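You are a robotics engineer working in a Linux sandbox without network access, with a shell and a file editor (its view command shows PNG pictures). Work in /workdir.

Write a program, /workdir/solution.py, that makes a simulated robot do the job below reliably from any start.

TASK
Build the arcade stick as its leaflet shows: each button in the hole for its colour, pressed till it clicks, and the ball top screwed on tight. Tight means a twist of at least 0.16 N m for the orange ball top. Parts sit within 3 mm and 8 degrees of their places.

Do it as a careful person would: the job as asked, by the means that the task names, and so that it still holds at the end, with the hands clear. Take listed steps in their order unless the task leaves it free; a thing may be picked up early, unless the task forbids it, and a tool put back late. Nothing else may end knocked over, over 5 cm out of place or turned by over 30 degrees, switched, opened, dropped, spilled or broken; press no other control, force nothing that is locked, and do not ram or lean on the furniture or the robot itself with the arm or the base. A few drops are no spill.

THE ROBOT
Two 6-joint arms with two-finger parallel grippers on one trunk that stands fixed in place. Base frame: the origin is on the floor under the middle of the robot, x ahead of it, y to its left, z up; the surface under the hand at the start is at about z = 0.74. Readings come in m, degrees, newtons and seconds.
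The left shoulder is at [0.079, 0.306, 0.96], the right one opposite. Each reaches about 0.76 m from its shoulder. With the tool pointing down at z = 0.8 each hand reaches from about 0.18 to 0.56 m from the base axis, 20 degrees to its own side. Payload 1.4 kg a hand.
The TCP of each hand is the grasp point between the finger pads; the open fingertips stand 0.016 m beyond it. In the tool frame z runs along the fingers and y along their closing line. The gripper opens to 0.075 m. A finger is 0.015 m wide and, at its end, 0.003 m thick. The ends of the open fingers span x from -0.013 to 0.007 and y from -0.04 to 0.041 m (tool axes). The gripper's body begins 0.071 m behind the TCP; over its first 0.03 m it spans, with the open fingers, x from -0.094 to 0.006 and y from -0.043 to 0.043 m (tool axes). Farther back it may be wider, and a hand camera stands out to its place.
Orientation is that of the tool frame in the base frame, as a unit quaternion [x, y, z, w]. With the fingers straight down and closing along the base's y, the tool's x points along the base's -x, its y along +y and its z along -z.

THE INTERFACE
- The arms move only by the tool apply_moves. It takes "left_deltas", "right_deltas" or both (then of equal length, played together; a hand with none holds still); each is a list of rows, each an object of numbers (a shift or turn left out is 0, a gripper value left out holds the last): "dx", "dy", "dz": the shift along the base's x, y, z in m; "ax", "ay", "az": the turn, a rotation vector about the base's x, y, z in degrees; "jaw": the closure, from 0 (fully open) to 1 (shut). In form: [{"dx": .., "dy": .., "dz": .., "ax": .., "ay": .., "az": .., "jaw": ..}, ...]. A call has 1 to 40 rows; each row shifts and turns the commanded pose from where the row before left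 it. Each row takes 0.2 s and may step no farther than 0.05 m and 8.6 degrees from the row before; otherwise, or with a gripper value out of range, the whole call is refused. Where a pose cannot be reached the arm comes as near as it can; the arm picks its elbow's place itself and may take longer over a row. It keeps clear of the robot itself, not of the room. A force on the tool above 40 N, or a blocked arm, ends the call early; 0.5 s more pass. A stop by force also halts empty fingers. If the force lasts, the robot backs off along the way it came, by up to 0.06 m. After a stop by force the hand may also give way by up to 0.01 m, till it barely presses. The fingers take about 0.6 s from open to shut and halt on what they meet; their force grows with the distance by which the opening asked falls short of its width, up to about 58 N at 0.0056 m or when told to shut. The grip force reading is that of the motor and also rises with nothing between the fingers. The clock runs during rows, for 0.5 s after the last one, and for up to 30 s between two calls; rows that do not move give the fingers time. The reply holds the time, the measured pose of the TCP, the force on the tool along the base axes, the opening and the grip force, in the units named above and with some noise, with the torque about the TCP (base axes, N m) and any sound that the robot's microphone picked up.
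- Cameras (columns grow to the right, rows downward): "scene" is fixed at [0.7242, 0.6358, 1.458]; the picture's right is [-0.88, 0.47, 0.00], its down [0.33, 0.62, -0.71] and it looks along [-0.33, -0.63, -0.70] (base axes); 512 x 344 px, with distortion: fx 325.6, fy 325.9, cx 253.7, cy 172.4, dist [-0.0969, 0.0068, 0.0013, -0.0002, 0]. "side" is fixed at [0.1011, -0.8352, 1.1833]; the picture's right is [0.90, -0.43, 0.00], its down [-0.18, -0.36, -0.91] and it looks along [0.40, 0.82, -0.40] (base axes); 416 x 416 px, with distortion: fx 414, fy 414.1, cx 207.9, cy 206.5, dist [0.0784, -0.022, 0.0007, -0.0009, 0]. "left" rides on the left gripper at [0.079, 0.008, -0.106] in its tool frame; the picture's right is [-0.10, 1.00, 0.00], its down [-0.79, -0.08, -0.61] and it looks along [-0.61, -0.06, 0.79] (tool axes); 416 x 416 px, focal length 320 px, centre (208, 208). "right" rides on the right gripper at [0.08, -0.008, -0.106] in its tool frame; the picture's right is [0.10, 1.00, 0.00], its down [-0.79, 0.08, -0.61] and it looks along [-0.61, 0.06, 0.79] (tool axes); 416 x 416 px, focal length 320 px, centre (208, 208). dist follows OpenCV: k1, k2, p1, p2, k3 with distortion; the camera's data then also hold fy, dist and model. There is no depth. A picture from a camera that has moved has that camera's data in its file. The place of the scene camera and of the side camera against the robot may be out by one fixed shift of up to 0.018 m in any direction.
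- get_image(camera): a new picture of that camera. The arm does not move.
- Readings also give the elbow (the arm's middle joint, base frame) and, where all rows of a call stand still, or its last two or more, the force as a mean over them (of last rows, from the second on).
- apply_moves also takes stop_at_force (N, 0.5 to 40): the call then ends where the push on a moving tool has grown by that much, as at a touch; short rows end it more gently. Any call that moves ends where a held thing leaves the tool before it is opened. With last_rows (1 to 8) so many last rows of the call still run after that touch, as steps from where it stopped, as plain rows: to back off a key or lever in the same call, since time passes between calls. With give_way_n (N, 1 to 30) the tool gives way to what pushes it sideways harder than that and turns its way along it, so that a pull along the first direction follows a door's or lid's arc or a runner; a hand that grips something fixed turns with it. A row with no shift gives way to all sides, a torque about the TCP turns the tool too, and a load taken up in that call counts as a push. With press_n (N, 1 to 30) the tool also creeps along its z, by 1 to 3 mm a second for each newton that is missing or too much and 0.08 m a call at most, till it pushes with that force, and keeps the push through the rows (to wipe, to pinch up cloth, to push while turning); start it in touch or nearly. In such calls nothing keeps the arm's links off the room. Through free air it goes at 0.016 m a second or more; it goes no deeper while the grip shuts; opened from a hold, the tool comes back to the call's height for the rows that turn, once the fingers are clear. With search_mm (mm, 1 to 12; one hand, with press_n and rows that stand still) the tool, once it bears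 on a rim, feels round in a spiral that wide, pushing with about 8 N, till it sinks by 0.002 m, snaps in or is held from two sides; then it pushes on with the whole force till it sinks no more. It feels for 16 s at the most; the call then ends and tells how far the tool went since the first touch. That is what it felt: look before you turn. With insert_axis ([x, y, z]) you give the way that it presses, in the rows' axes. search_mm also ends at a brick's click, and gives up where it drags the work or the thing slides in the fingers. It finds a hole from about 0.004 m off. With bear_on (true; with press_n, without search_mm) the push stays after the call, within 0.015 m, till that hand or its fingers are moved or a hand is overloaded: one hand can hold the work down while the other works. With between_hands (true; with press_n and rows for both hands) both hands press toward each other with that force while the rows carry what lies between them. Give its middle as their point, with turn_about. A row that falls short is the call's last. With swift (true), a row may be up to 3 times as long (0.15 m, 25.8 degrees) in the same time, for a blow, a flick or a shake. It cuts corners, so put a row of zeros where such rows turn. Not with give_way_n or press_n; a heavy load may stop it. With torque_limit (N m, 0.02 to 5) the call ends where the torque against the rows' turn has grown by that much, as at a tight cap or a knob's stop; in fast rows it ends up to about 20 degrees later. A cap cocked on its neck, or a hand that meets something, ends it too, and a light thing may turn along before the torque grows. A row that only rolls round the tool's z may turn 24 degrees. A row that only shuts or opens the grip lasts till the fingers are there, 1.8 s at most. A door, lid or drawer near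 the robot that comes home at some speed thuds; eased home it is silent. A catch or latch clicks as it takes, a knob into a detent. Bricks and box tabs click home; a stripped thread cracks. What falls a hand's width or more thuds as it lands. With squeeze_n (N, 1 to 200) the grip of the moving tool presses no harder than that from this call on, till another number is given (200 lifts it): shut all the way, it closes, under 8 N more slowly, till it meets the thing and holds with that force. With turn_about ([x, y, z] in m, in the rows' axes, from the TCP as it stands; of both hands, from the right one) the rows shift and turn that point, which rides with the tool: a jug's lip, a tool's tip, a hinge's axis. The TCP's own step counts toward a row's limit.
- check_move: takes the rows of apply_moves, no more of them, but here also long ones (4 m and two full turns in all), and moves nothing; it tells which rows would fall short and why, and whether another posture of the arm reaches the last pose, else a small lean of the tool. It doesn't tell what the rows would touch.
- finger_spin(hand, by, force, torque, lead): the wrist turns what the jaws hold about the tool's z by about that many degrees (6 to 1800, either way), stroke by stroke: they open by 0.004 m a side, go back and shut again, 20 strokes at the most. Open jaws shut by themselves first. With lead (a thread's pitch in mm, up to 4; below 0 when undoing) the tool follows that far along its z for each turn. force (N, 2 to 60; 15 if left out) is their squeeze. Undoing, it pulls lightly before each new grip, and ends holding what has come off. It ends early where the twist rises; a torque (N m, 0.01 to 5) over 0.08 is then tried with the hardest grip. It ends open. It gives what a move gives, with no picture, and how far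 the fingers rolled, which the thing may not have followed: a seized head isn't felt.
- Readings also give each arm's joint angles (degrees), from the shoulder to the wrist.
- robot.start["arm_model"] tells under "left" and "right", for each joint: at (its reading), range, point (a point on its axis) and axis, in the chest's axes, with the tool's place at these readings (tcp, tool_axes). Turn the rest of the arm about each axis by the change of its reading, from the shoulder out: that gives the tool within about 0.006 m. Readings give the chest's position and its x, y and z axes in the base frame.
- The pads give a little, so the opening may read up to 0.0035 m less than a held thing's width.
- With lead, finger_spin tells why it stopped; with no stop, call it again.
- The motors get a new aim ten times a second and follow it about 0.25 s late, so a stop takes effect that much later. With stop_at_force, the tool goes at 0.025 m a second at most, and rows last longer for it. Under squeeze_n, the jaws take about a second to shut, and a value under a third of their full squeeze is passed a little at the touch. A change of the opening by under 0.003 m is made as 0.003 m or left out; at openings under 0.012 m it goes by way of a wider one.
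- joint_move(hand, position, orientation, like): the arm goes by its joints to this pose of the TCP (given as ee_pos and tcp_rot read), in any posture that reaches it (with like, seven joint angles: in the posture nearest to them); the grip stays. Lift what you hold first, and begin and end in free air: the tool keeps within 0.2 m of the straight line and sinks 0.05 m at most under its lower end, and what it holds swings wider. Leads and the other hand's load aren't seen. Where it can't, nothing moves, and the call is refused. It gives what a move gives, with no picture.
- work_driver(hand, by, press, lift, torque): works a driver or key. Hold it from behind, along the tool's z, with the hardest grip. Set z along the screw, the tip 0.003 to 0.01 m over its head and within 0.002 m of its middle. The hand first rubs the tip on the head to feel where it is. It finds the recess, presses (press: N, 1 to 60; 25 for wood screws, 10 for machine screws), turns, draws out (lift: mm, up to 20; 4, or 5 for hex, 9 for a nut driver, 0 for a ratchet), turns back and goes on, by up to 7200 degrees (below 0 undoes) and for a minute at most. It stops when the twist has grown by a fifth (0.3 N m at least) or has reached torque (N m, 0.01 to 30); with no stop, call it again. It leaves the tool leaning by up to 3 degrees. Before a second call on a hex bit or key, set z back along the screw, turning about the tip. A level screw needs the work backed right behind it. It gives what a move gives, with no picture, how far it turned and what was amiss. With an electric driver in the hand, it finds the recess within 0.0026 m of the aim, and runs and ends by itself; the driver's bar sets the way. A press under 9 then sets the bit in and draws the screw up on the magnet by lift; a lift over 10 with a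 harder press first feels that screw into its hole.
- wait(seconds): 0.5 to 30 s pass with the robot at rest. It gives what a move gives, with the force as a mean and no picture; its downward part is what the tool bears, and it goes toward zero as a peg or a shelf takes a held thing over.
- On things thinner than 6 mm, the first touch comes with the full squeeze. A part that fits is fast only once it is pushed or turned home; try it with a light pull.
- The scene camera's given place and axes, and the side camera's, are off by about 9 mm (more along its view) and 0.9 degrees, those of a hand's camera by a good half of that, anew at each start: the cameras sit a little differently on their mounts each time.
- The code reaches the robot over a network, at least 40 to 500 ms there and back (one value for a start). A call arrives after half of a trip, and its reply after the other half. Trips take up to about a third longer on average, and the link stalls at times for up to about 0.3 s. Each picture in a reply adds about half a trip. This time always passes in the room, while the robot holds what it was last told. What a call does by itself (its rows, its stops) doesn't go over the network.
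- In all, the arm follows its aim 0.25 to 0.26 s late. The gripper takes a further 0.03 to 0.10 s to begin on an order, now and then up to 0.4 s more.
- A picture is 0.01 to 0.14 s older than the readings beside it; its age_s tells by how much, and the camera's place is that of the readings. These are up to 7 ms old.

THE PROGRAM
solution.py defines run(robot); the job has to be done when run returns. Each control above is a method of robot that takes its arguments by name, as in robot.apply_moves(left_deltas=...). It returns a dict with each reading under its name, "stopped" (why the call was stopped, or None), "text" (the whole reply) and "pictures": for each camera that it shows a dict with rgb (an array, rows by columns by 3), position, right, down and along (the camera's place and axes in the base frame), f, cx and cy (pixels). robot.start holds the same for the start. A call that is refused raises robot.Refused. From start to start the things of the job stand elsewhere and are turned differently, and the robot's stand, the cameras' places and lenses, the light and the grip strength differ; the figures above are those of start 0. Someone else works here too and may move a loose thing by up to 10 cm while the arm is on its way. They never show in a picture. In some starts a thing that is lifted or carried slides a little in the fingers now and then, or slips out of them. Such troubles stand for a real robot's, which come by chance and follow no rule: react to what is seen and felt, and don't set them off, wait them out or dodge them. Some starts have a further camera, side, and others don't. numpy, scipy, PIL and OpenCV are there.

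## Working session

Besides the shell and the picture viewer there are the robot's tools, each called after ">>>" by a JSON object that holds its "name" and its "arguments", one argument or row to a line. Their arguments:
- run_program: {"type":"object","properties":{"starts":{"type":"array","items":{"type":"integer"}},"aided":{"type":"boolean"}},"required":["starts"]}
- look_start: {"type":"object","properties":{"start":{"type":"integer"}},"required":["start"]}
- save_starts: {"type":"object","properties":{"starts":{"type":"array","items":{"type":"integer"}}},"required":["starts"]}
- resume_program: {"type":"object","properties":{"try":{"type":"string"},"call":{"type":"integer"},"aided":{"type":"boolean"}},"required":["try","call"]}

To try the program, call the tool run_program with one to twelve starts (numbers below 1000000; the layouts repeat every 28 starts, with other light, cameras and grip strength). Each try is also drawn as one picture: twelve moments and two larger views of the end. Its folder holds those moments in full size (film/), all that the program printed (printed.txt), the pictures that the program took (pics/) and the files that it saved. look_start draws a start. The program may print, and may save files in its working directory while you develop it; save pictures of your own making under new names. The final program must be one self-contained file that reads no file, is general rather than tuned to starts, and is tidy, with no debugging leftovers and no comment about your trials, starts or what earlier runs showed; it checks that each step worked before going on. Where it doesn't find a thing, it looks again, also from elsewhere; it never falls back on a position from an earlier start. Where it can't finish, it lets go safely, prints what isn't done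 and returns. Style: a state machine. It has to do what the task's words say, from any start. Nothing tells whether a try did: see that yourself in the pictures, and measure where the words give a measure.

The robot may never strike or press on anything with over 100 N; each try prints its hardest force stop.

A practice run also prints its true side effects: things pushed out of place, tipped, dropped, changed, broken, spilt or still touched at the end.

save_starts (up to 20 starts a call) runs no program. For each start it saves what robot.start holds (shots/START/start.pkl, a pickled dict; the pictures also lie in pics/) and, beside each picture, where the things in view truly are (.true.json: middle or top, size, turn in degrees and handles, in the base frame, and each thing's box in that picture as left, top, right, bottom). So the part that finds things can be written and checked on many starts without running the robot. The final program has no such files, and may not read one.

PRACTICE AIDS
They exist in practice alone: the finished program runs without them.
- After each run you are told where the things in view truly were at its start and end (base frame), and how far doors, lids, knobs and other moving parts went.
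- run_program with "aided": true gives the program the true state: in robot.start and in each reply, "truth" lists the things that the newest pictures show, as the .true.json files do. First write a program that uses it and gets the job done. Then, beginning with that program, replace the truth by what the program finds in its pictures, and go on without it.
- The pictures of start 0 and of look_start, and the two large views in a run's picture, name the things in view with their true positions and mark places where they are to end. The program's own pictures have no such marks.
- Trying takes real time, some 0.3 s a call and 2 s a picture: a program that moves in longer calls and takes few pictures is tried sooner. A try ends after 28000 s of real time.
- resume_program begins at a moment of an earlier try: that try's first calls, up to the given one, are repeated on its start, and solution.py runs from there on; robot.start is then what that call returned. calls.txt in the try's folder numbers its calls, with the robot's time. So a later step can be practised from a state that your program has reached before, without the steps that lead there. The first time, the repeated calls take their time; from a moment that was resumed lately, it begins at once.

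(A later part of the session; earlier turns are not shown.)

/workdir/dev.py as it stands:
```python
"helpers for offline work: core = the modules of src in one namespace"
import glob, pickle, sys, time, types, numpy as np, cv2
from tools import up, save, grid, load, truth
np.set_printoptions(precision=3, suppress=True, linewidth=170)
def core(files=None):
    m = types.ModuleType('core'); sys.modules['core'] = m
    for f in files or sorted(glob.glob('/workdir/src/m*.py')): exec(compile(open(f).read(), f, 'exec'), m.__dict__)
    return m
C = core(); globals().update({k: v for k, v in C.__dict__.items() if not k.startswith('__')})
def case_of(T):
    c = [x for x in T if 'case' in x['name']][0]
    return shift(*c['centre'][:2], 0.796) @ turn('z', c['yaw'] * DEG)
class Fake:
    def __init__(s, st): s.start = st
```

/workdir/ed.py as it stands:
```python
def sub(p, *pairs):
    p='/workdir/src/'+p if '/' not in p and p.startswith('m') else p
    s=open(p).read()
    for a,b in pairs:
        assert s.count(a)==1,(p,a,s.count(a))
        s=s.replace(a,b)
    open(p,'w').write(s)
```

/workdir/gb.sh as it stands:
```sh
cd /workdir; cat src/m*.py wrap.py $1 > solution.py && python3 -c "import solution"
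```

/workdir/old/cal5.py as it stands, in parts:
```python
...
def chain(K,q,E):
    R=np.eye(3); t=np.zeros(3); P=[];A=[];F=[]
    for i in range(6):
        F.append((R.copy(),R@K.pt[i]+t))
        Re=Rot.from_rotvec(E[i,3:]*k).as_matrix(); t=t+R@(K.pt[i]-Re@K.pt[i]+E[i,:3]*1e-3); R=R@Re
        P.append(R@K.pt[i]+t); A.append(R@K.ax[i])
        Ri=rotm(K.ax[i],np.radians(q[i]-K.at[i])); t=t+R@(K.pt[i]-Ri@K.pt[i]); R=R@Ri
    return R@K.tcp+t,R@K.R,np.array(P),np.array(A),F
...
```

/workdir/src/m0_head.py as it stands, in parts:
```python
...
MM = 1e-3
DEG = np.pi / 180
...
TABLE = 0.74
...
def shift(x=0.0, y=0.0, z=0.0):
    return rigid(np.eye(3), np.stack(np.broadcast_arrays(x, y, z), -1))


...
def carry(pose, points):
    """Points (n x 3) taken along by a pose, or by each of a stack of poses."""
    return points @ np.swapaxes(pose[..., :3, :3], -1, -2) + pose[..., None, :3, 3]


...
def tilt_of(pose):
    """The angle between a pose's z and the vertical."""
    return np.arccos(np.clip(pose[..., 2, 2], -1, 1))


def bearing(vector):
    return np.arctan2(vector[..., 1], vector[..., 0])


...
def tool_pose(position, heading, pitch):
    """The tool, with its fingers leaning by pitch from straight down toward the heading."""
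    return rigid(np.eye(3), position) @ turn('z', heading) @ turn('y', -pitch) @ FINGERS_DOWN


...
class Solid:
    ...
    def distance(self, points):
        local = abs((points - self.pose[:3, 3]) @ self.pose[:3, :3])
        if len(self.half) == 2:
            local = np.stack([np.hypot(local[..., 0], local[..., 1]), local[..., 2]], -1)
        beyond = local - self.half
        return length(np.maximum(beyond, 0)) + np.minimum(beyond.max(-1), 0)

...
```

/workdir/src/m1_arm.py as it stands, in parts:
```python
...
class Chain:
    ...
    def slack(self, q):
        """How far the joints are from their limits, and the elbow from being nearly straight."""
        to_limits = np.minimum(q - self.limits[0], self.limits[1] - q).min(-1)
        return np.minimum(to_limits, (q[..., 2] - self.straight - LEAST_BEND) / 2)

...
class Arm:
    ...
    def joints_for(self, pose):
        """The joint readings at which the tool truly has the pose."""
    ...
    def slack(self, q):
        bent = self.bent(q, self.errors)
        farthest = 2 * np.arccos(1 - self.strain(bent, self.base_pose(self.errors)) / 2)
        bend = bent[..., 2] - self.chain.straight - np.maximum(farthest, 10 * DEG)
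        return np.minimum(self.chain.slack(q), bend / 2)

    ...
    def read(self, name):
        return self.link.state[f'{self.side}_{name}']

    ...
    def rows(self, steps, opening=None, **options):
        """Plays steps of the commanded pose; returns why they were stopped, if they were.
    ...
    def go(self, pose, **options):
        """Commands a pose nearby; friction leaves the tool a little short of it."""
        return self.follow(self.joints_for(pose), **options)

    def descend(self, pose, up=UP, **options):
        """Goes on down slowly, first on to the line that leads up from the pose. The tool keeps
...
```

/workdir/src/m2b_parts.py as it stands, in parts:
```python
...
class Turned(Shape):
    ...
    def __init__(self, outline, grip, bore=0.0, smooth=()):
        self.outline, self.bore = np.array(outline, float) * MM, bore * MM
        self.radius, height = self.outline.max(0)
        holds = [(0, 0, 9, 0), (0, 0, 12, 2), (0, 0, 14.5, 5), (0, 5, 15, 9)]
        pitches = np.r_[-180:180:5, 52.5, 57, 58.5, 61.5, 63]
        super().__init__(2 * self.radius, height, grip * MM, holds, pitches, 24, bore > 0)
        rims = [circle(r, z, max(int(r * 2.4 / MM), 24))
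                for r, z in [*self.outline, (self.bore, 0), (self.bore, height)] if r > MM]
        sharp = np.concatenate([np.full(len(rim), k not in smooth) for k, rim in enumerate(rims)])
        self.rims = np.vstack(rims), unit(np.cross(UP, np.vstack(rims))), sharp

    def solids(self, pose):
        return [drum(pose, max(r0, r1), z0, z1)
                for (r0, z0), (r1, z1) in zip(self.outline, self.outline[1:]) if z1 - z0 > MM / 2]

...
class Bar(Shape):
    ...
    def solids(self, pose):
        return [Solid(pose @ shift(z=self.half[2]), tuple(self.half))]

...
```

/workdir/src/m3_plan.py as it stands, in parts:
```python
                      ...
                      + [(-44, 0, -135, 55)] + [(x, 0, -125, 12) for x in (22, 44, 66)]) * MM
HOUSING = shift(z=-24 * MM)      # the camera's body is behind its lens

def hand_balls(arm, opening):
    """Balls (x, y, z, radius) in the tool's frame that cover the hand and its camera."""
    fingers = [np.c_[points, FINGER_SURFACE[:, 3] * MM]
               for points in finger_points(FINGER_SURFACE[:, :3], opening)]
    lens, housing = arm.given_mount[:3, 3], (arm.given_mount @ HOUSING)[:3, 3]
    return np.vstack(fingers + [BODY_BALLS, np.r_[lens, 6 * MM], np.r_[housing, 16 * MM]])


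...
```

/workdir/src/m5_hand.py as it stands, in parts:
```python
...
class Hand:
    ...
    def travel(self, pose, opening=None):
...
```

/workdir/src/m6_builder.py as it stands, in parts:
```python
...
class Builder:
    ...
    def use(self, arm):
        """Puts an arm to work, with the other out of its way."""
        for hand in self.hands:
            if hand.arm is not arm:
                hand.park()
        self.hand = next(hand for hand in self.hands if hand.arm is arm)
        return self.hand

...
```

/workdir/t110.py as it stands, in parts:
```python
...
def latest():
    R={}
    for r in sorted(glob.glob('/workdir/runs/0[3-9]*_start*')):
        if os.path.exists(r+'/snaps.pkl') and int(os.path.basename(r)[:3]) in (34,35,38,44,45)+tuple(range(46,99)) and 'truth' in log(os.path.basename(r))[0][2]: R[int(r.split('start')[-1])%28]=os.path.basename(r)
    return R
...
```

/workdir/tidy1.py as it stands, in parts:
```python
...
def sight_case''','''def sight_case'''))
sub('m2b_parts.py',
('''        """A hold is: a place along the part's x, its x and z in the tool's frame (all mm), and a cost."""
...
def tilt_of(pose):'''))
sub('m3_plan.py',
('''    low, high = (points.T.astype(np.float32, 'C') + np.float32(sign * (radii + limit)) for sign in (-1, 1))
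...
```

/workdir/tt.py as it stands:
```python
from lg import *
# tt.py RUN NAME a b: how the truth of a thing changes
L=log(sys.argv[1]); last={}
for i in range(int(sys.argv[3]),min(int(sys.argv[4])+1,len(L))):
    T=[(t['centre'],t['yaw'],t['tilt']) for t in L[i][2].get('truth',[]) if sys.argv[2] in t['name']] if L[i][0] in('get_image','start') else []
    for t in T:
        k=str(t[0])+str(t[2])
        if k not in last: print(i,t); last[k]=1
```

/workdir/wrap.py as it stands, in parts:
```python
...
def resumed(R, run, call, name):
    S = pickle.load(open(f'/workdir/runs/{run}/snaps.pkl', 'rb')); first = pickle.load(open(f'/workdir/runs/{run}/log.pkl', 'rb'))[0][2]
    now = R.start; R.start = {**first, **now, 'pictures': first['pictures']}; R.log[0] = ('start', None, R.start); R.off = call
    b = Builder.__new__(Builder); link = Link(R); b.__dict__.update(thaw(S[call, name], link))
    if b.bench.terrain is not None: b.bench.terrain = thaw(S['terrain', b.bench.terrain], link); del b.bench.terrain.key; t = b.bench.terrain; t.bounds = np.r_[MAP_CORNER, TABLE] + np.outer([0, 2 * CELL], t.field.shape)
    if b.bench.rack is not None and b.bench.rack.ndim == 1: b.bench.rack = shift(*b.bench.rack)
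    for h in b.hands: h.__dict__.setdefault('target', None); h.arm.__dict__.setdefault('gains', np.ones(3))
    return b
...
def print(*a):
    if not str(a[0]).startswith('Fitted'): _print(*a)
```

```bash
cd /workdir && cat > e13.py <<'E'
def main(R):
    b = resumed(R, '048_start205', 195, 'plan')
    hand = b.use(b.hands[1].arm); arm = hand.arm
    for lean in (62, 68, 75, 82):
        best = None
        for x in np.arange(0.60, 0.78, 0.01):
            for y in np.arange(-0.5, -0.1, 0.01):
                t = tool_pose([x, y, 0.8], bearing(np.array([x, y, 0]) - arm.chain.base), lean * DEG)
                B = hand_balls(arm, 0.03); low = (carry(t, B[:, :3])[:, 2] - B[:, 3]).min()
                t = shift(z=TABLE - low) @ t
                q = arm.joints_for(t)[None]
                if arm.slack(q)[0] < 8 * DEG: continue
                P = carry(t, B[:, :3]); room = min((s.distance(P) - B[:, 3]).min() for s in b.bench.solids())
                if best is None or room > best[0]: best = (room, t)
        room, t = best
        try:
            hand.travel(shift(z=0.03) @ t, 0.03)
        except Setback as e:
            print(lean, e); continue
        arm.descend(shift(z=0.01) @ t)
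        out = []
        for k in range(14):
            arm.rows([np.r_[0, 0, -0.0015, 0, 0, 0]] * 2)
            P = arm.pose; B = hand_balls(arm, 0.03); h = carry(P, B[:, :3])[:, 2] - B[:, 3] - TABLE
            out.append('%.1f/%.1f/%.1f' % (h[-1] * 1e3, h[:-2].min() * 1e3, arm.read('wrist_force')[2]))
            if arm.read('wrist_force')[2] > 7: break
        print(lean, 'room %.0f' % (room * 1e3), t[:3, 3].round(3), 'lean now %.1f' % (180 - tilt_of(P) / DEG), *out)
        R.get_image(camera='scene')
        arm.go(shift(z=0.05) @ arm.pose)
    return b
E
sh gb.sh e13.py
```

```text
(no output)
```

>>> {"name": "resume_program", "arguments": {
  "try": "048_start205",
  "call": 195,
  "aided": true
}}

```text
start 205: the program ran to its end; ended at 619 s after 57 calls; force stops 0; side effects: none; picture: runs/049_start205/film.png
truly, at the start (base frame, m): grey arcade stick case middle [0.515, -0.08, 0.789], turned -90.0 degrees; black shaft cover middle [0.493, 0.109, 0.755], turned 47.0 degrees; white dust washer middle [0.638, 0.173, 0.755], turned -104.0 degrees; wooden palm rest middle [0.57, 0.356, 0.748], turned 170.0 degrees; red arcade button middle [0.303, -0.357, 0.756], turned -168.0 degrees; yellow arcade button middle [0.363, 0.137, 0.756], turned 125.0 degrees; green arcade button middle [0.772, -0.265, 0.756], turned -127.0 degrees; blue arcade button middle [0.687, -0.208, 0.756], turned 122.0 degrees; green arcade button middle [0.462, 0.164, 0.756], turned 80.0 degrees; blue arcade button middle [0.369, -0.09, 0.756], turned -107.0 degrees; red arcade button middle [0.538, -0.268, 0.756], turned -83.0 degrees; yellow arcade button middle [0.367, 0.01, 0.756], turned -99.0 degrees; small white arcade button middle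 [0.565, -0.355, 0.756], turned 153.0 degrees; small purple arcade button middle [0.313, -0.117, 0.756], turned 176.0 degrees; orange ball top middle [0.667, -0.013, 0.756], turned -91.0 degrees; black pickup middle [0.48, -0.54, 0.757], turned -90.0 degrees
truly, at the end (base frame, m): grey arcade stick case middle [0.515, -0.08, 0.789], turned -90.0 degrees; black shaft cover middle [0.493, 0.109, 0.755], turned 47.0 degrees; white dust washer middle [0.638, 0.173, 0.755], turned -104.0 degrees; wooden palm rest middle [0.57, 0.356, 0.748], turned 170.0 degrees; red arcade button middle [0.303, -0.357, 0.756], turned -168.0 degrees; yellow arcade button middle [0.363, 0.137, 0.756], turned 125.0 degrees; green arcade button middle [0.772, -0.265, 0.756], turned -127.0 degrees; blue arcade button middle [0.687, -0.208, 0.756], turned 122.0 degrees; green arcade button middle [0.462, 0.164, 0.756], turned 80.0 degrees; blue arcade button middle [0.369, -0.09, 0.756], turned -107.0 degrees; red arcade button middle [0.537, -0.075, 0.791], turned 133.0 degrees; yellow arcade button middle [0.549, -0.116, 0.791], turned -66.0 degrees; small white arcade button middle [0.592, 0.045, 0.791], turned -168.0 degrees; small purple arcade button middle [0.592, -0.02, 0.791], turned 153.0 degrees; orange ball top middle [0.667, -0.013, 0.756], turned -91.0 degrees; white pickguard middle [0.699, -0.505, 0.755], turned -90.0 degrees
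62 room 95 [ 0.63 -0.39  0.78] lean now 62.3 12.5/41.2/0.7 8.9/36.8/0.0 6.0/34.3/0.0 3.1/30.8/-0.1 -0.3/27.6/-0.3 -3.2/24.7/-0.1 -5.7/22.2/0.7 -7.6/20.3/2.8 -7.7/20.2/3.7 -8.0/19.8/7.6
68 room 97 [ 0.63 -0.39  0.8 ] lean now 68.1 6.9/36.9/1.0 4.0/34.0/0.6 0.4/30.4/0.1 -1.7/28.3/0.6 -5.2/24.8/0.3 -7.5/22.5/0.3 -7.6/22.4/3.4 -7.8/22.2/6.7 -8.3/21.7/7.0 -8.6/21.4/10.8
75 room 100 [ 0.64 -0.39  0.81] lean now 75.1 6.0/37.1/1.5 4.2/35.3/-0.1 0.1/31.2/1.2 -2.2/28.9/-0.1 -5.9/25.2/0.4 -7.6/23.5/0.5 -7.6/23.6/0.1 -8.0/23.2/5.9 -8.4/22.8/7.4
82 room 106 [ 0.6  -0.4   0.83] lean now 83.8 10.5/42.3/0.2 6.7/38.5/0.6 4.3/36.1/0.6 0.6/32.5/-1.1 -1.4/30.4/0.8 -5.1/26.7/-0.1 -7.5/24.3/0.5 -7.8/24.1/4.5 -8.0/23.9/4.8 -8.4/23.5/8.9
calls 250 clock 617 real 29 MB [107] setbacks {} off: ['green button 250/0', 'blue button 151/0', 'green button 244/0', 'blue button 145/0', 'red button 87/0', 'yellow button 96/0', 'shaft cover 116/0', 'dust washer 196/0', 'ball top 165/0', 'palm rest 458/0']; worst of the rest 0.5 []
```

```bash
cd /workdir && export OMP_NUM_THREADS=1 && python3 - <<'E'
from ed import sub
sub('m3_plan.py', ("HOUSING = shift(z=-24 * MM)      #", "HOUSING = shift(0, 4 * MM, -23 * MM)      #"))
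sub('m2b_parts.py', ("np.r_[-180:180:5, 52.5, 57, 58.5, 61.5, 63]", "np.r_[-180:180:5, 52.5, 56.5, 57.8, 59, 60.8, 61.6, 63]"))
E
grep -n HOUSING src/*.py; python3 t110.py 2>&1 | cut -c1-260
```

```text
src/m3_plan.py:26:HOUSING = shift(0, 4 * MM, -23 * MM)      # the camera's body is behind its lens
src/m3_plan.py:33:    lens, housing = arm.given_mount[:3, 3], (arm.given_mount @ HOUSING)[:3, 3]
0 | 048_start168 | purple button 17 lean 55 slack 3.3 | palm rest 13 lean 15 slack 48.7
1 | 048_start169 | red button 14 lean 56 slack 5.2 | palm rest 14 lean 20 slack 19.0
2 | 044_start142
3 | 044_start143
4 | 046_start172 | palm rest 18 lean 0 slack 43.6 spot
5 | 044_start145 | palm rest 15 lean 20 slack 6.9
6 | 044_start146 | palm rest 15 lean 25 slack 26.7
7 | 046_start175 | slide [-36. -13.] at 10 | shaft cover 20 lean 35 slack 10.9 spot | ball top 12 lean 40 slack 9.0
8 | 048_start176
multiprocessing.pool.RemoteTraceback: 
"""
Traceback (most recent call last):
  File "/workdir/t110.py", line 9, in one
    S=pickle.load(open(rdir(run)+'/snaps.pkl','rb')); b=resnap(run,min(k[0] for k in S if k[1]=='choose')); B=b.bench; out=[]
                                                                   ~~~^^^^^^^^^^^^^^^^^^^^^^^^^^^^^^^^^^^
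ValueError: min() iterable argument is empty
"""

The above exception was the direct cause of the following exception:

Traceback (most recent call last):
  File "/workdir/t110.py", line 30, in <module>
    for s,run,out in mp.Pool(2).imap(one,sorted(R.items())): print(s,run,*out,sep=' | ',flush=True)
                     ~~~~~~~~~~~~~~~^^^^^^^^^^^^^^^^^^^^^^^
ValueError: min() iterable argument is empty
```

```bash
cd /workdir && for s in 169 176 209 185; do echo == $s; grep -v colour runs/048_start$s/trace.txt | grep -B4 -A12 SETBACK | cut -c1-170 | head -48; done
```

```text
== 169
347-353 study 7s 0.02/0.8 0.27/1.3 0.03/1.3 0.29/2.0 0.03/1.0 0.17/2.4 
353-353 plan 8s  left cost 0.2 lean 0 direct
353-362 pick 6s 0.57/0.3 0.53/0.6 0.50/0.3 
362-380 bring 23s 0.22/0.7 0.22/0.6 0.22/0.6 0.23/1.0 0.24/0.8 0.24/0.8 
380-387 inspect 12s 0.38/0.6 0.36/1.6 0.56/0.8 0.55/1.4 0.48/0.7 0.50/1.4 SETBACK the shaft cover is not in its seat
387-390 recover 1s  
390-392 reassess 2s  
392-409 search 22s 0.00/1.6 0.02/4.4 0.12/1.0 0.26/0.5 0.26/1.0 0.03/1.0 
409-409 choose 0s  === shaft cover 
409-413 study 4s 0.26/2.7 0.38/4.8 0.27/5.2 0.28/2.2 0.66/1.5 0.69/2.1 
413-413 plan 7s  right cost 0.7 lean 0 direct
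413-424 pick 7s  
424-435 bring 11s 0.33/1.3 0.35/1.4 0.36/2.0 
435-436 inspect 1s 0.44/1.2 0.46/1.9 
436-436 choose 0s  === dust washer 
436-442 study 7s 0.05/0.5 0.26/3.7 0.08/1.7 0.29/5.2 0.07/2.7 0.08/3.6 
442-442 plan 1s  left cost 10.2 lean 25 direct
== 176
117-121 press 3s  
121-121 choose 0s  === purple button 
121-121 plan 0s  left cost 6.3 lean 30 direct
121-132 pick 7s 0.56/0.9 0.49/1.1 0.56/0.8 
132-133 bring 0s  SETBACK the left arm stopped in row 3 (left hand): the held thing left the tool; the commanded pose is now the measured one
133-136 recover 1s  
136-140 reassess 4s  
140-158 search 19s 0.28/1.5 0.16/1.8 0.27/2.4 0.20/2.8 0.39/1.7 0.20/2.8 
158-158 choose 0s  === purple button 
158-158 plan 0s  left cost 6.3 lean 30 direct
158-160 pick 2s 0.10/0.8 SETBACK the purple button is not where it was seen
160-163 recover 1s  
163-166 reassess 3s  
166-183 search 20s 0.06/1.4 0.43/1.0 0.11/1.5 0.02/0.9 0.40/1.4 0.16/1.8 
183-183 choose 0s  === purple button 
183-183 plan 1s  left cost 6.3 lean 30 direct
183-192 pick 5s 0.54/0.9 0.53/0.9 0.54/1.6 
192-200 bring 6s 0.45/0.9 0.47/0.9 0.47/0.8 
200-203 inspect 3s 0.45/0.8 0.59/2.9 0.69/0.9 0.71/3.5 
203-207 press 3s  
207-207 choose 0s  === red button 
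207-207 plan 3s  right cost 2.7 lean 0 direct
207-218 pick 8s 0.83/0.6 0.78/0.6 0.75/0.6 
== 209
65-96 calibrate 30s  
96-96 choose 0s  === white button 
96-96 plan 5s  right cost 2.3 lean 0 direct
96-107 pick 12s 0.66/0.4 0.65/1.3 0.70/0.2 
107-108 bring 3s  SETBACK the right arm stopped in row 32 (right hand): the held thing left the tool; the commanded pose is now the measured one
108-111 recover 1s  
111-114 reassess 2s  
114-122 search 13s 0.69/2.9 0.80/1.3 0.46/1.0 0.52/3.8 0.79/3.4 0.89/1.1 
122-122 choose 0s  === white button 
122-122 plan 3s  right cost 4.9 lean 21 direct
122-130 pick 4s  SETBACK the fingers have missed the white button
130-133 recover 1s  
133-137 reassess 3s  
137-154 search 19s 0.26/3.1 0.21/2.4 0.30/2.5 0.31/1.7 0.35/1.8 0.25/1.6 
154-154 choose 0s  === white button 
154-154 plan 2s  right cost 2.6 lean 0 direct
154-163 pick 5s 0.75/1.0 0.76/1.3 0.72/1.9 
163-171 bring 6s 0.57/3.9 0.57/1.2 0.57/1.0 
171-172 inspect 1s 0.73/1.1 0.74/1.6 
172-176 press 2s  
176-176 choose 0s  === purple button 
176-176 plan 2s  left cost 2.7 lean 0 direct
176-188 pick 10s 0.67/0.3 0.64/1.0 0.50/0.6 
== 185
189-190 inspect 1s 0.72/0.7 0.74/3.2 
190-194 press 2s  
194-194 choose 0s  === green button 
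194-194 plan 3s  right cost 2.5 lean 0 direct
194-200 pick 5s 0.32/3.2 -0.01/1.0 SETBACK the green button is not where it was seen
200-203 recover 1s  
203-205 reassess 3s  
205-214 search 9s 0.31/2.3 0.37/2.0 0.26/1.5 0.35/2.6 0.23/2.8 0.21/2.9 
214-214 choose 0s  === green button 
214-214 plan 2s  right cost 2.5 lean 0 direct
214-224 pick 7s 0.57/0.3 0.48/0.8 0.42/0.8 
224-232 bring 6s 0.44/1.7 0.44/0.5 0.44/0.4 
232-237 inspect 5s 0.64/1.3 0.74/3.3 0.58/1.0 0.70/3.3 0.76/1.0 0.77/3.4 
237-241 press 3s  
241-241 choose 0s  === blue button 
241-241 plan 1s  right cost 2.4 lean 0 direct
241-250 pick 5s 0.83/0.7 0.80/0.9 0.81/0.9 
--
302-303 inspect 1s 0.84/1.0 0.86/3.2 
303-307 press 3s  
307-307 choose 0s  === red button 
307-307 plan 1s  right cost 3.1 lean 0 direct
307-316 pick 7s 0.84/0.6 0.79/1.4 0.69/1.1 SETBACK the right arm stopped in row 6 (right hand): the held thing left the tool; the commanded pose is now the measured one
316-319 recover 1s  
319-322 reassess 2s  
322-330 search 12s 0.46/3.8 0.45/2.7 0.50/3.0 0.24/3.0 0.34/3.7 0.50/4.2 
330-330 choose 0s  === red button 
330-334 study 5s 0.32/2.1 0.23/1.5 0.18/1.8 0.11/2.5 0.25/2.4 0.15/1.9 
334-334 plan 12s  right cost 17.0 lean 3 spot
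334-343 pick 6s 0.73/1.6 0.78/1.5 0.62/0.7 
343-349 hand_over 8s 0.71/1.4 0.71/0.9 0.71/0.8 
349-349 choose 0s  === red button 
349-353 study 5s 0.16/1.7 0.12/2.1 0.26/1.3 0.15/1.7 0.34/2.3 0.20/1.1 
353-353 plan 11s  right cost 11.1 lean 52 spot
353-363 pick 9s 0.69/2.7 0.68/1.8 0.61/0.6 
```

```bash
cd /workdir && export OMP_NUM_THREADS=1 && sed -i "s/if os.path.exists(r+'\/snaps.pkl') and/if os.path.exists(r+'\/snaps.pkl') and os.path.getsize(r+'\/calls.txt')>15000 and os.path.basename(r)[:3] not in ('047','049') and/" t110.py; python3 lg.py calls 048_start169 362 381 | cut -c1-200; python3 lg.py fits 048_start169 360 412; python3 tt.py 048_start169 cover 355 413 | cut -c1-200 | head -20
```

```text
362 l 6 d [ 0.3  1.2 50.9]  p [449.3 126.8 821.2] F [0.1, 0.5, -0.1] Tz 0.0 w 13.0
363 l 11 d [ -97.  -138.3   75.3]  p [354.3 -11.6 896.4] F [-1.0, 1.0, -0.6] Tz 0.01 w 13.0
364 l 4 d [-0.3 -1.3 -9.9]  p [354.4 -12.7 887.2] F [0.3, -0.3, -0.1] Tz 0.0 w 13.0
365 get_image
366 l 10 d [ -0.9  -1.3 -22.7]  p [353.4 -15.1 868.8] F [-1.0, 0.5, 0.1] Tz 0.01 w 13.0
367 l 6 d [  0.    0.9 -14.3]  p [353.4 -15.3 864. ] F [0.5, -0.1, 5.3] Tz -0.02 w 13.0
368 l 40 d [0.4 0.6 7.7]  p [353.9 -14.  864.7] F [-0.7, 1.2, -0.6] Tz -0.01 w 13.0
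369 l 5 d [ -0.5  -0.2 -10.2]  p [353.2 -15.  863.9] F [0.9, -1.1, 7.5] Tz 0.01 w 13.0
370 l 40 d [0.3 0.4 8.1]  p [353.5 -14.2 864.1] F [0.3, -0.6, 3.3] Tz 0.02 w 13.0
371 l 4 d [-0.1  0.  -9.6]  p [353.6 -14.4 863.6] F [0.4, -1.5, 7.3] Tz -0.01 w 13.0
372 l 10 d [ 0.8  0.1 47.9]  p [353.4 -12.6 892.4] F [0.5, -0.4, -0.6] Tz -0.01 w 13.0
373 l 3 d [ 0.2 -1.  -5.9]  p [353.4 -13.4 889.6] F [-2.8, 1.3, -0.4] Tz -0.02 w 13.0
374 get_image
375 l 11 d [ -0.1  -0.2 -25.2]  p [353.8 -14.5 867. ] F [0.1, 0.5, 0.3] Tz -0.01 w 13.0
376 l 6 d [ -0.5   0.7 -12.6]  p [353.6 -13.8 856. ] F [-1.1, 0.7, -0.6] Tz -0.01 w 13.0
377 l 5 d [ -0.4  -0.2 -11.6]  p [353.8 -14.  843.7] F [0.1, 0.7, 0.4] Tz -0.01 w 13.0
378 l 1 d [0.9 0.2 2.5]  p [353.7 -13.7 844. ] F [0.0, 0.5, 0.6] Tz 0.0 w 13.0
379 l 1 d [0. 0. 0.] jaw 0.65 p [353.7 -13.7 844. ] F [-0.6, 1.1, -0.5] Tz 0.0 w 25.9
380 l 6 d [ 0.2  1.1 50.3]  p [352.8 -12.8 891. ] F [0.0, 1.1, 0.2] Tz -0.03 w 25.9
381 get_image
355 ([0.453, 0.129, 0.755], -38.0, 0)
365 ([0.357, -0.009, 0.866], -62.0, 0)
374 ([0.355, -0.01, 0.869], -62.0, 0)
381 ([0.356, -0.01, 0.811], -68.0, 0)
```

View /workdir/v/a.png

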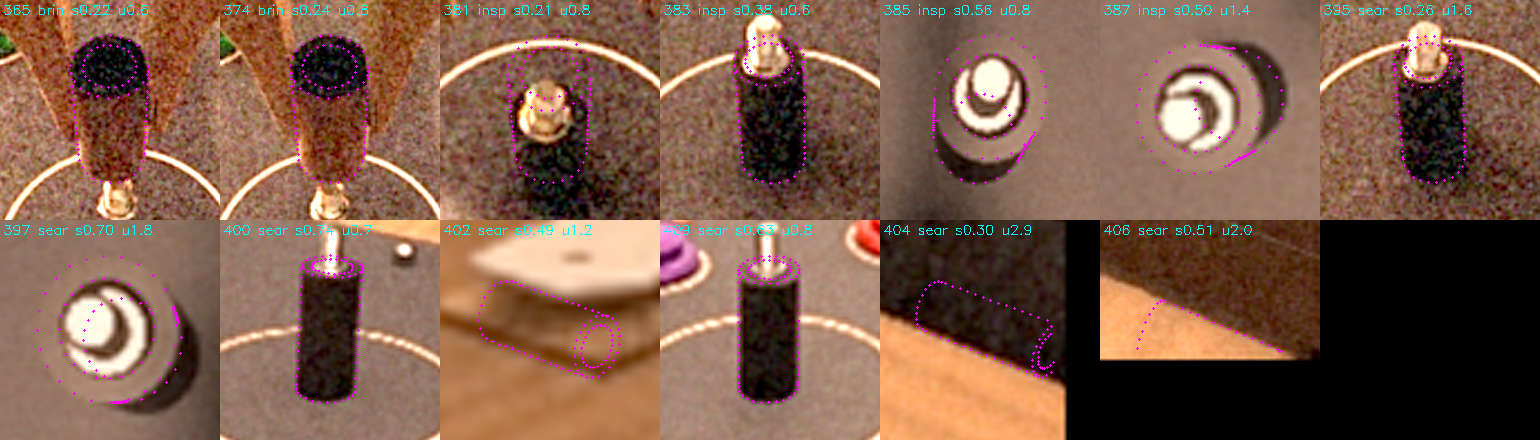

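```bash
cd /workdir && cat src/m4b_find.py
```

```text
# ---------------------------------------------------------------------------------------------
# Finding the loose parts, and what else is on the table

# Colours, as log(red / green) and log(blue / green), with their spreads.
TINTS = {'red': (1.25, -0.4, 0.4, 0.4), 'yellow': (0.23, -1.7, 0.2, 0.65),
         'green': (-0.7, -0.8, 0.4, 0.4), 'blue': (-0.35, 0.55, 0.35, 0.35),
         'purple': (0.6, 0.7, 0.3, 0.4), 'orange': (0.75, -1.5, 0.2, 0.6),
         'white': (0.04, -0.1, 0.13, 0.22), 'black': (0.18, -0.28, 0.35, 0.5),
         'wood': (0.23, -0.42, 0.13, 0.22), 'brown': (0.3, -0.22, 0.2, 0.25)}
# Under a sheen, a vivid colour keeps its hue: that, its spread (degrees) and the least saturation.
HUES = {'red': (4, 10, 0.3), 'orange': (24, 5, 0.5), 'yellow': (47, 9, 0.42),
        'green': (124, 28, 0.17), 'blue': (221, 18, 0.2), 'purple': (282, 25, 0.2)}
LIT_WOOD = np.array([4.94, 4.7, 4.33])      # the table with its sheen, as logarithms of its colours

# For each kind of part: its colour, the height at which to look for it, the radius of a spot
# that it fills, and a radius beyond it (mm).
LOOKS = {**{f'{colour} button': (colour, 20, 11, 28)
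            for colour in ('red', 'yellow', 'green', 'blue', 'purple', 'white')},
         'ball top': ('orange', 20, 11, 28), 'dust washer': ('white', 11, 20, 32),
         'shaft cover': ('black', 11, 8, 24), 'palm rest': ('brown', 11, 0, 0)}

MAP_REACH = length(MAP_POINTS[..., None, :] - ARM_BASES).min(-1)      # from the nearer arm
PATCH = CELL * np.moveaxis(np.mgrid[-28:29, -28:29], 0, -1)


def averaged(image, region):
    """For each cell of a map, its mean over a region of the PATCH round that cell."""
    margin = min(np.argwhere(region).min(), len(region) - 1 - np.argwhere(region).max())
    kernel = np.float32(region[margin:len(region) - margin, margin:len(region) - margin])
    return cv2.filter2D(np.float32(image), -1, kernel / kernel.sum(),
                        borderType=cv2.BORDER_CONSTANT)


def ring(inner, outer):
    return (length(PATCH) >= inner) & (length(PATCH) <= outer)


def likeness(logs, shown, colour):
    """How much (up to 1) a map, given by the logarithms of its colours, shows a colour."""
    if colour == 'brown':
        return np.clip(logs @ [5, -10, 5], -1, 0.5)
    red, blue, red_spread, blue_spread = TINTS[colour]
    like = np.exp(-((logs[..., 0] - logs[..., 1] - red) / red_spread) ** 2
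                  - ((logs[..., 2] - logs[..., 1] - blue) / blue_spread) ** 2)
    if colour in ('white', 'black'):
        light, around = logs[..., 2] if colour == 'white' else logs.max(2), ring(25 * MM, 45 * MM)
        contrast = light - averaged(light * shown, around) / (averaged(shown, around) + 1e-4)
        like = like * np.clip(2 * contrast if colour == 'white' else -1.5 * contrast - 0.3, 0, 1)
    if colour in HUES:
        hue, spread, palest = HUES[colour]
        hsv = cv2.cvtColor(np.float32(np.exp(logs)), cv2.COLOR_RGB2HSV)
        by_hue = np.exp(-(((hsv[..., 0] - hue + 180) % 360 - 180) / spread) ** 2)
        like = np.maximum(like, by_hue * np.clip((hsv[..., 1] - palest) / 0.2, 0, 1))
    return like


def in_sight(view, points, bench):
    """Whether the view shows points, which the case or the robot's body may hide."""
    toward = unit(view.eye - points)
    shown = view.shows(view.project(points), 3) & (toward[..., 2] > np.sin(17 * DEG))
    points, toward, clear = points[shown], toward[shown], True
    for solid in (bench.case_solid(), PLATFORM):
        for height in solid.pose[2, 3] + solid.half[2] * np.array([-0.7, 0.2, 0.95]):
            way = np.maximum(height - points[:, 2:], 0) / toward[:, 2:]
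            clear = clear & (solid.distance(points + way * toward) > 0)
    shown[shown] = clear
    return shown


def beyond_case(bench, places):
    return (abs((places - bench.case[:2, 3]) @ bench.case[:2, :2]) - CASE_HALF).max(-1)


def ground(bench, places):
    """The level of the table, or of the case's top, at places."""
    return TABLE + CASE_HEIGHT * (beyond_case(bench, places) < 0)


def colour_maps(views, bench, height, colours):
    """Maps of colours, as the views show them at a height over the ground; and where they do."""
    points = map_at(ground(bench, MAP_POINTS) + height)
    sums, total = np.zeros((len(colours),) + points.shape[:2]), np.zeros(points.shape[:2])
    for view in views:
        shown = in_sight(view, points, bench)
        smooth = cv2.GaussianBlur(view.rgb, (0, 0), 1)
        image = sample(smooth, view.project(points), cv2.INTER_LINEAR)
        weight = shown * (0.3 / length(points - view.eye)) ** 2
        sums += [weight * likeness(np.log(image + 8), shown, colour) for colour in colours]
        total += weight
    return dict(zip(colours, sums / (total + 0.1))), total > 0


def spot_votes(image, inner, outer, vivid):
    """How much a spot stands out against all sides; a vivid one may have its like beside it."""
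    sector = np.rint(bearing(PATCH) / (30 * DEG)) % 12
    sides = [averaged(image, ring(outer, outer + 14 * MM) & (sector == k)) for k in range(12)]
    return averaged(image, ring(0, inner)) - (2 * np.mean(sides, 0) if vivid else np.max(sides, 0))


def bar_votes(image, yaw):
    """How much a bar of the palm rest's size stands out against both sides."""
    local = PATCH @ turn('z', yaw)[:2, :2]
    beyond = (abs(local) - REST.half[:2]).max(-1)
    sides = [averaged(image, (beyond > 0) & (beyond < 25 * MM) & (sign * local[..., 1] > 0))
             for sign in (-1, 1)]
    return averaged(image, beyond < 0) - np.max(sides, 0)


def likely_places(views, bench, names):
    """For each kind of part, places and yaws at which the views seem to show it, the best first."""
    maps = {}
    for height in {LOOKS[name][1] for name in names}:
        colours = sorted({LOOKS[name][0] for name in names if LOOKS[name][1] == height})
        maps[height], seen = colour_maps(views, bench, height * MM, colours + ['wood'])
    floor = (maps[height]['wood'] > 0.15) | ~seen | (beyond_case(bench, MAP_POINTS) < 0)
    free = (MAP_REACH < 0.77) & (abs(beyond_case(bench, MAP_POINTS)) > 6 * MM)
    for solid in bench.on_case():
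        free &= solid.distance(map_at(solid.pose[2, 3])) > 4 * MM
    holes = carry(bench.case, RING_MIDDLES[:-1])[:, :2]
    places = {}
    for name in names:
        colour, height, inner, outer = LOOKS[name]
        if inner:
            votes = spot_votes(maps[height][colour], inner * MM, outer * MM, colour in HUES)[None]
        else:
            votes = np.array([bar_votes(maps[height][colour], yaw)
                              for yaw in np.arange(0, 180, 5) * DEG])
        best = votes.max(0) * free * averaged(floor, ring(30 * MM, 60 * MM))
        if colour == 'black':
            best *= length(MAP_POINTS[..., None, :] - holes).min(-1) > 26 * MM
        least = 0.22 if colour in HUES else 0.12
        cells = np.argwhere((best == cv2.dilate(best, np.ones((9, 9)))) & (best > least))
        places[name] = [(MAP_POINTS[i, j], votes[:, i, j].argmax() * np.pi / len(votes))
                        for i, j in cells[np.argsort(-best[tuple(cells.T)])][:12]]
    return places


def unobstructed(view, bench, points, part=None):
    """The view with those things masked that stand between it and the points of a part."""
    points = points[::len(points) // 24 + 1]
    way = points[:, None] + (view.eye - points)[:, None] * np.linspace(0.12, 1, 30)[:, None] ** 1.5
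    return view.without(solid.corners() for solid in bench.things(part) + [PLATFORM]
                        if solid.distance(way).min() < 0 < solid.distance(points).mean())


def best_views(views, bench, points, count, part=None):
    """The views that show the points of a part best, taken from places apart from each other."""
    middle, chosen = points.mean(0), []
    merits = [in_sight(view, points, bench).mean() ** 2 / length(middle - view.eye)
              for view in views]
    for k in np.argsort(merits)[::-1]:
        if merits[k] > max(0.3 * max(merits), 0.5) and len(chosen) < count and all(
                length(views[k].eye - view.eye) > 30 * MM for view in chosen):
            view = unobstructed(views[k], bench, points, part)
            chosen += [view] * bool(view.shows(view.project(points), 2, BY_THING).mean() > 0.5)
    return chosen


def silhouette(view, points):
    return cv2.fillConvexPoly(0 * view.hidden, cv2.convexHull(np.int32(view.project(points))), 1)


def sticks_out(view, points, colour):
    """Whether the view shows a vivid colour some way outside the points, too."""
    scale = length(points[0] - view.eye) / view.focal[0]
    beyond = scale * cv2.distanceTransform(1 - silhouette(view, points), cv2.DIST_L2, 3)
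    band = (beyond > 3 * MM) & (beyond < 8 * MM) & (view.hidden == 0)
    like = likeness(np.log(cv2.GaussianBlur(view.rgb, (0, 0), 1) + 8), band, colour)
    return (like[band] > 0.4).sum() > 0.08 * band.sum()


def has_colour(view, points, colour, background):
    """Whether the view shows the colour within the points, rather than that of the background."""
    inside = silhouette(view, points)
    around = cv2.dilate(inside, np.ones((25, 25))) - inside
    inside, around = (view.rgb[mask > view.hidden] for mask in (inside, around))
    if not len(inside) or not len(around):
        return False
    logs = np.log(np.median(inside, 0) + 8)
    contrast = logs.mean() - np.log(np.percentile(around, 30) + 8)
    if colour in (background, 'black'):
        return contrast > 0 if colour == background else contrast < -0.15
    own, other = (length(logs[::2] - logs[1] - TINTS[name][:2]) for name in (colour, background))
    return own < 1.4 * other


def fit_in_views(views, shape, guess, draws):
    """Fits a part to one view after the other; its score is then the mean over the views."""
    scores = []
    for view in views:
        blur = transfer(view.eye, guess.pose[:3, 3]) @ view.arm.doubt(view.q)
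        guess = fit_part(view, shape, guess, draws, blur)
        scores.append(guess.merit)
        if max(scores) < 0.2 * len(scores):
            break
    guess.score = sum(scores) / (len(views) + 0.3)
    return guess


def resting_guesses(shape, place, yaw, level):
    """The ways in which a part may lie at a place, the usual one first."""
    levels = [level + RAILS_HEIGHT, level] if shape is WASHER and level == TABLE else [level]
    ways = [(yaw, tilt, level) for level in levels for tilt in shape.stands]
    ways += [(turned, tilt, level) for tilt in shape.lies
             for turned in np.arange(0, 180 if shape.reversible else 360, 30) * DEG]
    for turned, tilt, level in ways:
        pose = shape.lying(place, turned, tilt, level)
        swing = 10 * DEG if tilt in shape.lies else 3 * DEG * (shape is REST)
        pivot = transfer(np.r_[place, level], pose[:3, 3])
        yield Guess(pose, pivot @ columns(6 * MM, 6 * MM, 0.5 * MM, 0, 0, swing))


def leaning_guesses(bench, shape, place, yaw):
    """The ways in which a part that has fallen may lean on something at a place."""
    for turned, tilt in np.multiply(shape.leans, DEG):
        pose = shift(*place) @ turn('z', yaw + turned) @ turn('y', tilt) @ shift(*-shape.middle)
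        pose = shape.resting(pose, ground(bench, carry(pose, shape.hull())[:, :2]))
        yield Guess(pose, columns(6 * MM, 6 * MM, 5 * MM, 4 * DEG, 4 * DEG, 3 * DEG))


def examine(views, bench, shape, place, yaw, habit, part=None):
    """How the views show a part to lie at about a place; or None.

    habit is the edge score by which the usual way of lying is preferred to the others.
    """
    guesses = list(resting_guesses(shape, place, yaw, ground(bench, place)))
    views = best_views(views, bench, carry(guesses[0].pose, shape.hull()), 3, part)
    if not views:
        return None
    fits = [fit_in_views(views, shape, guess, 6) for guess in guesses]
    for fit in fits[1:]:
        fit.score -= habit
    best = max(fits, key=lambda fit: fit.score)
    if 0.15 < best.score < 0.55:
        for guess in leaning_guesses(bench, shape, best.pose[:2, 3], bearing(best.pose[:3, 0])):
            fits.append(fit_in_views(views, shape, guess, 20))
            fits[-1].score -= habit + 0.08
    return max(fits, key=lambda fit: fit.score)


def find_parts(views, bench, names, habit):
    """Looks for a loose part for each of the names, and notes on the bench those that it finds."""
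    kinds = [name for name in LOOKS if name in names]
    for name, places in likely_places(views, bench, kinds).items():
        shape, count, fits = SHAPES[name], names.count(name), []
        for place, yaw in places:
            taken = ([part.place for part in bench.loose]
                     + [fit.pose[:3, 3] for fit in fits if fit.score > 0.4])
            if sum(fit.score > 0.55 for fit in fits) < count and all(
                    length(place - other[:2]) > 22 * MM for other in taken):
                fits += filter(None, [examine(views, bench, shape, place, yaw, habit)])
        fits = sorted((fit for fit in fits if fit.score > 0.38), key=lambda fit: -fit.score)
        for fit in fits[:count]:
            plain = 'button' in name and fit.score > 0.5 and tilt_of(fit.pose) < DEG
            bench.loose.append(Part(name, shape, fit, studied=plain))


def find_hole(views, bench, centre, expected):
    """The direction of the hole of a ball: as the views show it, else as expected."""
    rng = np.random.default_rng(0)
    directions = unit(rng.normal(size=(6000, 3)))
    across = unit(np.cross(directions, rng.normal(size=(6000, 3))))
    rim = circle(1, 0, 8)[:, :2] @ np.stack([across, np.cross(directions, across)], 1)
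    mouths = centre + BALL.middle[2] * directions
    guess = Guess(shift(*centre - BALL.middle), columns(MM, MM, MM, 0, 0, 0))
    sums, total = 0, 0.3
    for view in views:
        fit = fit_in_views([view], BALL, guess, 1)
        places = mouths + fit.seen[:3, 3] + BALL.middle - centre
        red = np.log(cv2.GaussianBlur(view.rgb[..., 0], (0, 0), 0.8) + 8)
        inner, outer = (sample(red, view.project(places[:, None] + radius * rim), cv2.INTER_LINEAR)
                        for radius in (1.6 * MM, 5 * MM))
        facing = (unit(view.eye - places) * directions).sum(1)
        weight = np.clip(facing - 0.3, 0, 1) * in_sight(view, places, bench) * (fit.score > 0.25)
        sums, total = sums + weight * (outer.min(1) - inner.mean(1)), total + weight
    darkness = sums / total
    if np.max(darkness) < 0.12:
        return expected
    near = directions @ directions[darkness.argmax()] > np.cos(20 * DEG)
    return unit(np.maximum(darkness - darkness.max() / 2, 0) * near @ directions)


def shows_underside(views, rest):
    """Whether the views show the palm rest's grey underside where its wooden top should be."""
    top, shares = carry(rest, REST.hull() * [0.9, 0.5, 0] + REST.height * UP), []
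    for view in views:
        warmth, pixels = np.log(view.rgb + 8) @ np.float32([1, 0, -1]), view.project(top)
        on_top = sample(warmth, pixels[None])[0][view.shows(pixels, 2)]
        shares += list(on_top / np.percentile(warmth, 70))
    return np.median(shares or 1) < 0.3


def along_rails(views, washer):
    """The washer's pose, turned so that its x runs along the rails on which it lies."""
    foot = shift(*washer[:2, 3], TABLE)

    def merit(yaw):
        board = foot @ turn('z', yaw) @ shift(y=-RAILS_PLACE)
        doubt = transfer(foot[:3, 3], board[:3, 3]) @ columns(MM, MM, 0, 0, 0, 3 * DEG)
        fits = [fit_part(view, BOARD, Guess(board, doubt), draws=3) for view in views]
        return sum(fit.merit for fit in fits), np.mean([
            yaw + step_between(board, fit.pose)[5] for fit in fits])

    _, yaw = max(map(merit, np.arange(0, 360, 8) * DEG))
    return shift(*washer[:3, 3]) @ turn('z', yaw)


def case_in(view, bench):
    """The case as the view shows it between what stands on it, near where it is thought to be."""
    view = view.without(solid.corners() for solid in bench.on_case())
    return fit_case(view, Guess(bench.case, columns(MM, MM, 0, 0, 0, 0.3 * DEG)))


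def hanging_guess(step, case):
    """The ways in which a part may have got stuck on the way to its seat."""
    if step.shape in (BIG_BUTTON, SMALL_BUTTON):       # cocked in the hole, it leans on the rim
        pose, pivot = step.seat(case, -5 * MM), 9 * MM
        spreads = 1.5 * MM, 1.5 * MM, 4 * MM, 25 * DEG, 25 * DEG, 0
    else:
        way, tilt = step.rims[0] - step.home - step.leeway / 2, 5 * DEG * (step.shape is not BALL)
        pose, pivot = step.seat(case, step.rims[0] - way / 2), step.shape.middle[2]
        spreads = 0.8 * MM, 0.8 * MM, way / 3, tilt, tilt, DEG * (step.shape is REST)
    return Guess(pose, transfer(pivot * UP, np.zeros(3)) @ columns(*spreads))


def fit_at_seat(view, bench, step, leeway):
    """By what edge score the view speaks for a part being in its seat, at most leeway short of
    home; and if it rather shows the part hanging above that, how."""
    height, head, colour = step.home + leeway / 2, step.shape.head, LOOKS[step.name][0]
    points = carry(step.seat(bench.case, height), head.hull())
    case = case_in(view.without([points]), bench)
    if case is None or not view.shows(view.project(points), 2).mean() > 0.3:
        return 0, None
    view, slack = unobstructed(view, bench, points), 0.6 * MM if case.matched > 40 else 1.2 * MM
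    play = columns(*leeway / 3 * UP + slack, 0, 0, DEG / 2 * (head is REST))
    home = fit_part(view, head, Guess(step.seat(case.pose, height), play), draws=4)
    askew = fit_part(view, head, hanging_guess(step, case.pose), draws=150)
    for fit in (home, askew):
        fit.score *= has_colour(view, carry(fit.seen, head.hull()), colour, 'white')
    plain = home.score > (0.5 if head is REST else 0.28) and home.surprise < 4
    if 'button' in step.name and colour in HUES:
        view = view.without(solid.corners() for solid in bench.on_case())
        plain = plain and not sticks_out(view, carry(home.seen, head.hull()), colour)
    lead = min(home.score - askew.merit + 0.1, 0.12 if plain else -0.05)
    askew.pose = bench.case @ invert(case.pose) @ askew.pose
    return lead, askew if lead < 0.05 and askew.score > 0.4 else None


def room_on_table(solids):
    """For each cell of the map, its distance from the solids just above the table."""
    points = map_at(TABLE + 10 * MM)
    return reduce(np.minimum, (solid.distance(points) for solid in solids))


def hull_of(cells):
    """The cells of the map within the convex hull of some."""
    hull = np.zeros(cells.shape, np.uint8)
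    return cv2.fillConvexPoly(hull, cv2.convexHull(np.int32(np.argwhere(cells)[:, ::-1])), 1) > 0


def log_colours(view, points):
    return np.log(sample(view.rgb, view.project(points), cv2.INTER_LINEAR) + 8)


def usual_colour(views, bench, points):
    """The logarithms of the colour that the views mostly show at the points."""
    logs = np.vstack([log_colours(view, points[None])[0][in_sight(view, points, bench)]
                      for view in views])
    return np.median(logs - logs[:, 1:2], 0) + np.median(logs[:, 1])


def white_balance(views, bench):
    """The gains for a camera's colours with which its views show the case's top as grey."""
    top = map_at(TABLE + CASE_HEIGHT + MM)[beyond_case(bench, MAP_POINTS) < 0]
    colour = np.exp(usual_colour(views, bench, top)) - 8
    return colour.mean() / colour


class Terrain:
    """Where the table is bare, and how high the things that are no part of the job may be."""

    def __init__(self, views, bench):
        room = room_on_table(bench.things())
        known, points = room < 18 * MM, map_at(TABLE)
        self.firm = hull_of(known)         # between things that stand on it, the table is there
        usual = {arm: usual_colour([view for view in views if view.arm is arm], bench,
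                                   points[self.firm][::7]) for arm in {view.arm for view in views}}
        wood, seen = np.zeros(known.shape), np.zeros(known.shape, bool)
        for view in views:
            view = view.without(carry(part.guess.pose, part.shape.hull()) for part in bench.loose
                                if view.frames(view.project(part.place), -40))
            shown = in_sight(view, points, bench)
            logs = log_colours(view, points) - usual[view.arm] + LIT_WOOD
            shown &= logs.mean(2) > LIT_WOOD.mean() - 0.7      # dark things take on the wood's tint
            wood = np.maximum(wood, shown * likeness(logs, shown, 'wood'))
            seen |= shown
        wooden = ndimage.binary_opening(ndimage.median_filter(wood, 3) > 0.4)
        labels, _ = ndimage.label(wooden | known)
        self.bare = labels == np.bincount(labels[known]).argmax()
        taken = ndimage.binary_opening(seen & ~self.bare & hull_of(self.bare))
        taken = ndimage.binary_propagation(taken & (room > 60 * MM), mask=taken)      # no shadows
        taken = ndimage.binary_fill_holes(taken)
        heights = taken * (25 * MM + 2 * CELL * ndimage.distance_transform_edt(taken))
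        levels = np.arange(27) * 2 * CELL
        self.field = 2 * CELL * ndimage.distance_transform_edt(
            ndimage.maximum_filter(heights, 2)[::2, ::2, None] <= levels)
        self.bounds = np.r_[MAP_CORNER, TABLE] + np.outer([0, 2 * CELL], self.field.shape)

    def distance(self, points):
        cells = np.moveaxis(points - self.bounds[0], -1, 0) / (2 * CELL)
        return ndimage.map_coordinates(self.field, cells, order=1, cval=1.0) - CELL

    def is_bare(self, points):
        return ndimage.map_coordinates(self.bare, ((points[:, :2] - MAP_CORNER) / CELL).T, order=0)


def free_places(bench, solids, needed):
    """Places spread over the bare table, near the case, with so much room round them."""
    room = np.minimum(CELL * ndimage.distance_transform_edt(bench.terrain.bare),
                      room_on_table(solids))
    merit = (np.minimum(room, needed + 30 * MM) - 0.3 * abs(MAP_REACH - 0.38)
             - 0.1 * beyond_case(bench, MAP_POINTS))
    handy = (abs(MAP_REACH - 0.4) <= 0.2) & (MAP_POINTS[..., 0] >= 0.2)
    merit[(room < needed) | ~handy | ~bench.terrain.firm] = -np.inf
    places = []
    while len(places) < 12 and merit.max() > -np.inf:
        places.append(MAP_POINTS[np.unravel_index(merit.argmax(), merit.shape)])
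        merit[length(MAP_POINTS - places[-1]) < 80 * MM] = -np.inf
    return places


def spots_for(bench, part, lying):
    """Poses in which a part can be set down: standing, and if need be on its side."""
    shape, solids = part.shape, bench.solids(part)
    if bench.rack is not None:
        if shape is WASHER and not lying:
            return [bench.rack]
        solids.append(drum(bench.rack, 90 * MM, -0.1, 0.1))
    places = free_places(bench, solids, min(length(shape.hull()[:, :2]).max(), 55 * MM) + 25 * MM)
    yaws = np.arange(0, 180, 20 if shape is REST else 180) * DEG
    ways = [(place, yaw, 0.0) for place in places for yaw in yaws]
    if lying:
        ways += [(place, yaw * DEG, tilt) for place in places[:3] for yaw in range(0, 360, 45)
                 for tilt in ((np.pi / 2,) if shape in (BALL, REST) else shape.lies)]
    spots = [shape.lying(*way, TABLE) for way in ways]
    if shape is REST:
        line = np.linspace(-1, 1, 12)[:, None] * [REST.half[0], 0, 0] + REST.middle
        spots = [spot for spot in spots
                 if min(solid.distance(carry(spot, line)).min() for solid in solids) > 40 * MM
                 and bench.terrain.is_bare(carry(spot, line)).all()]
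    return spots
```

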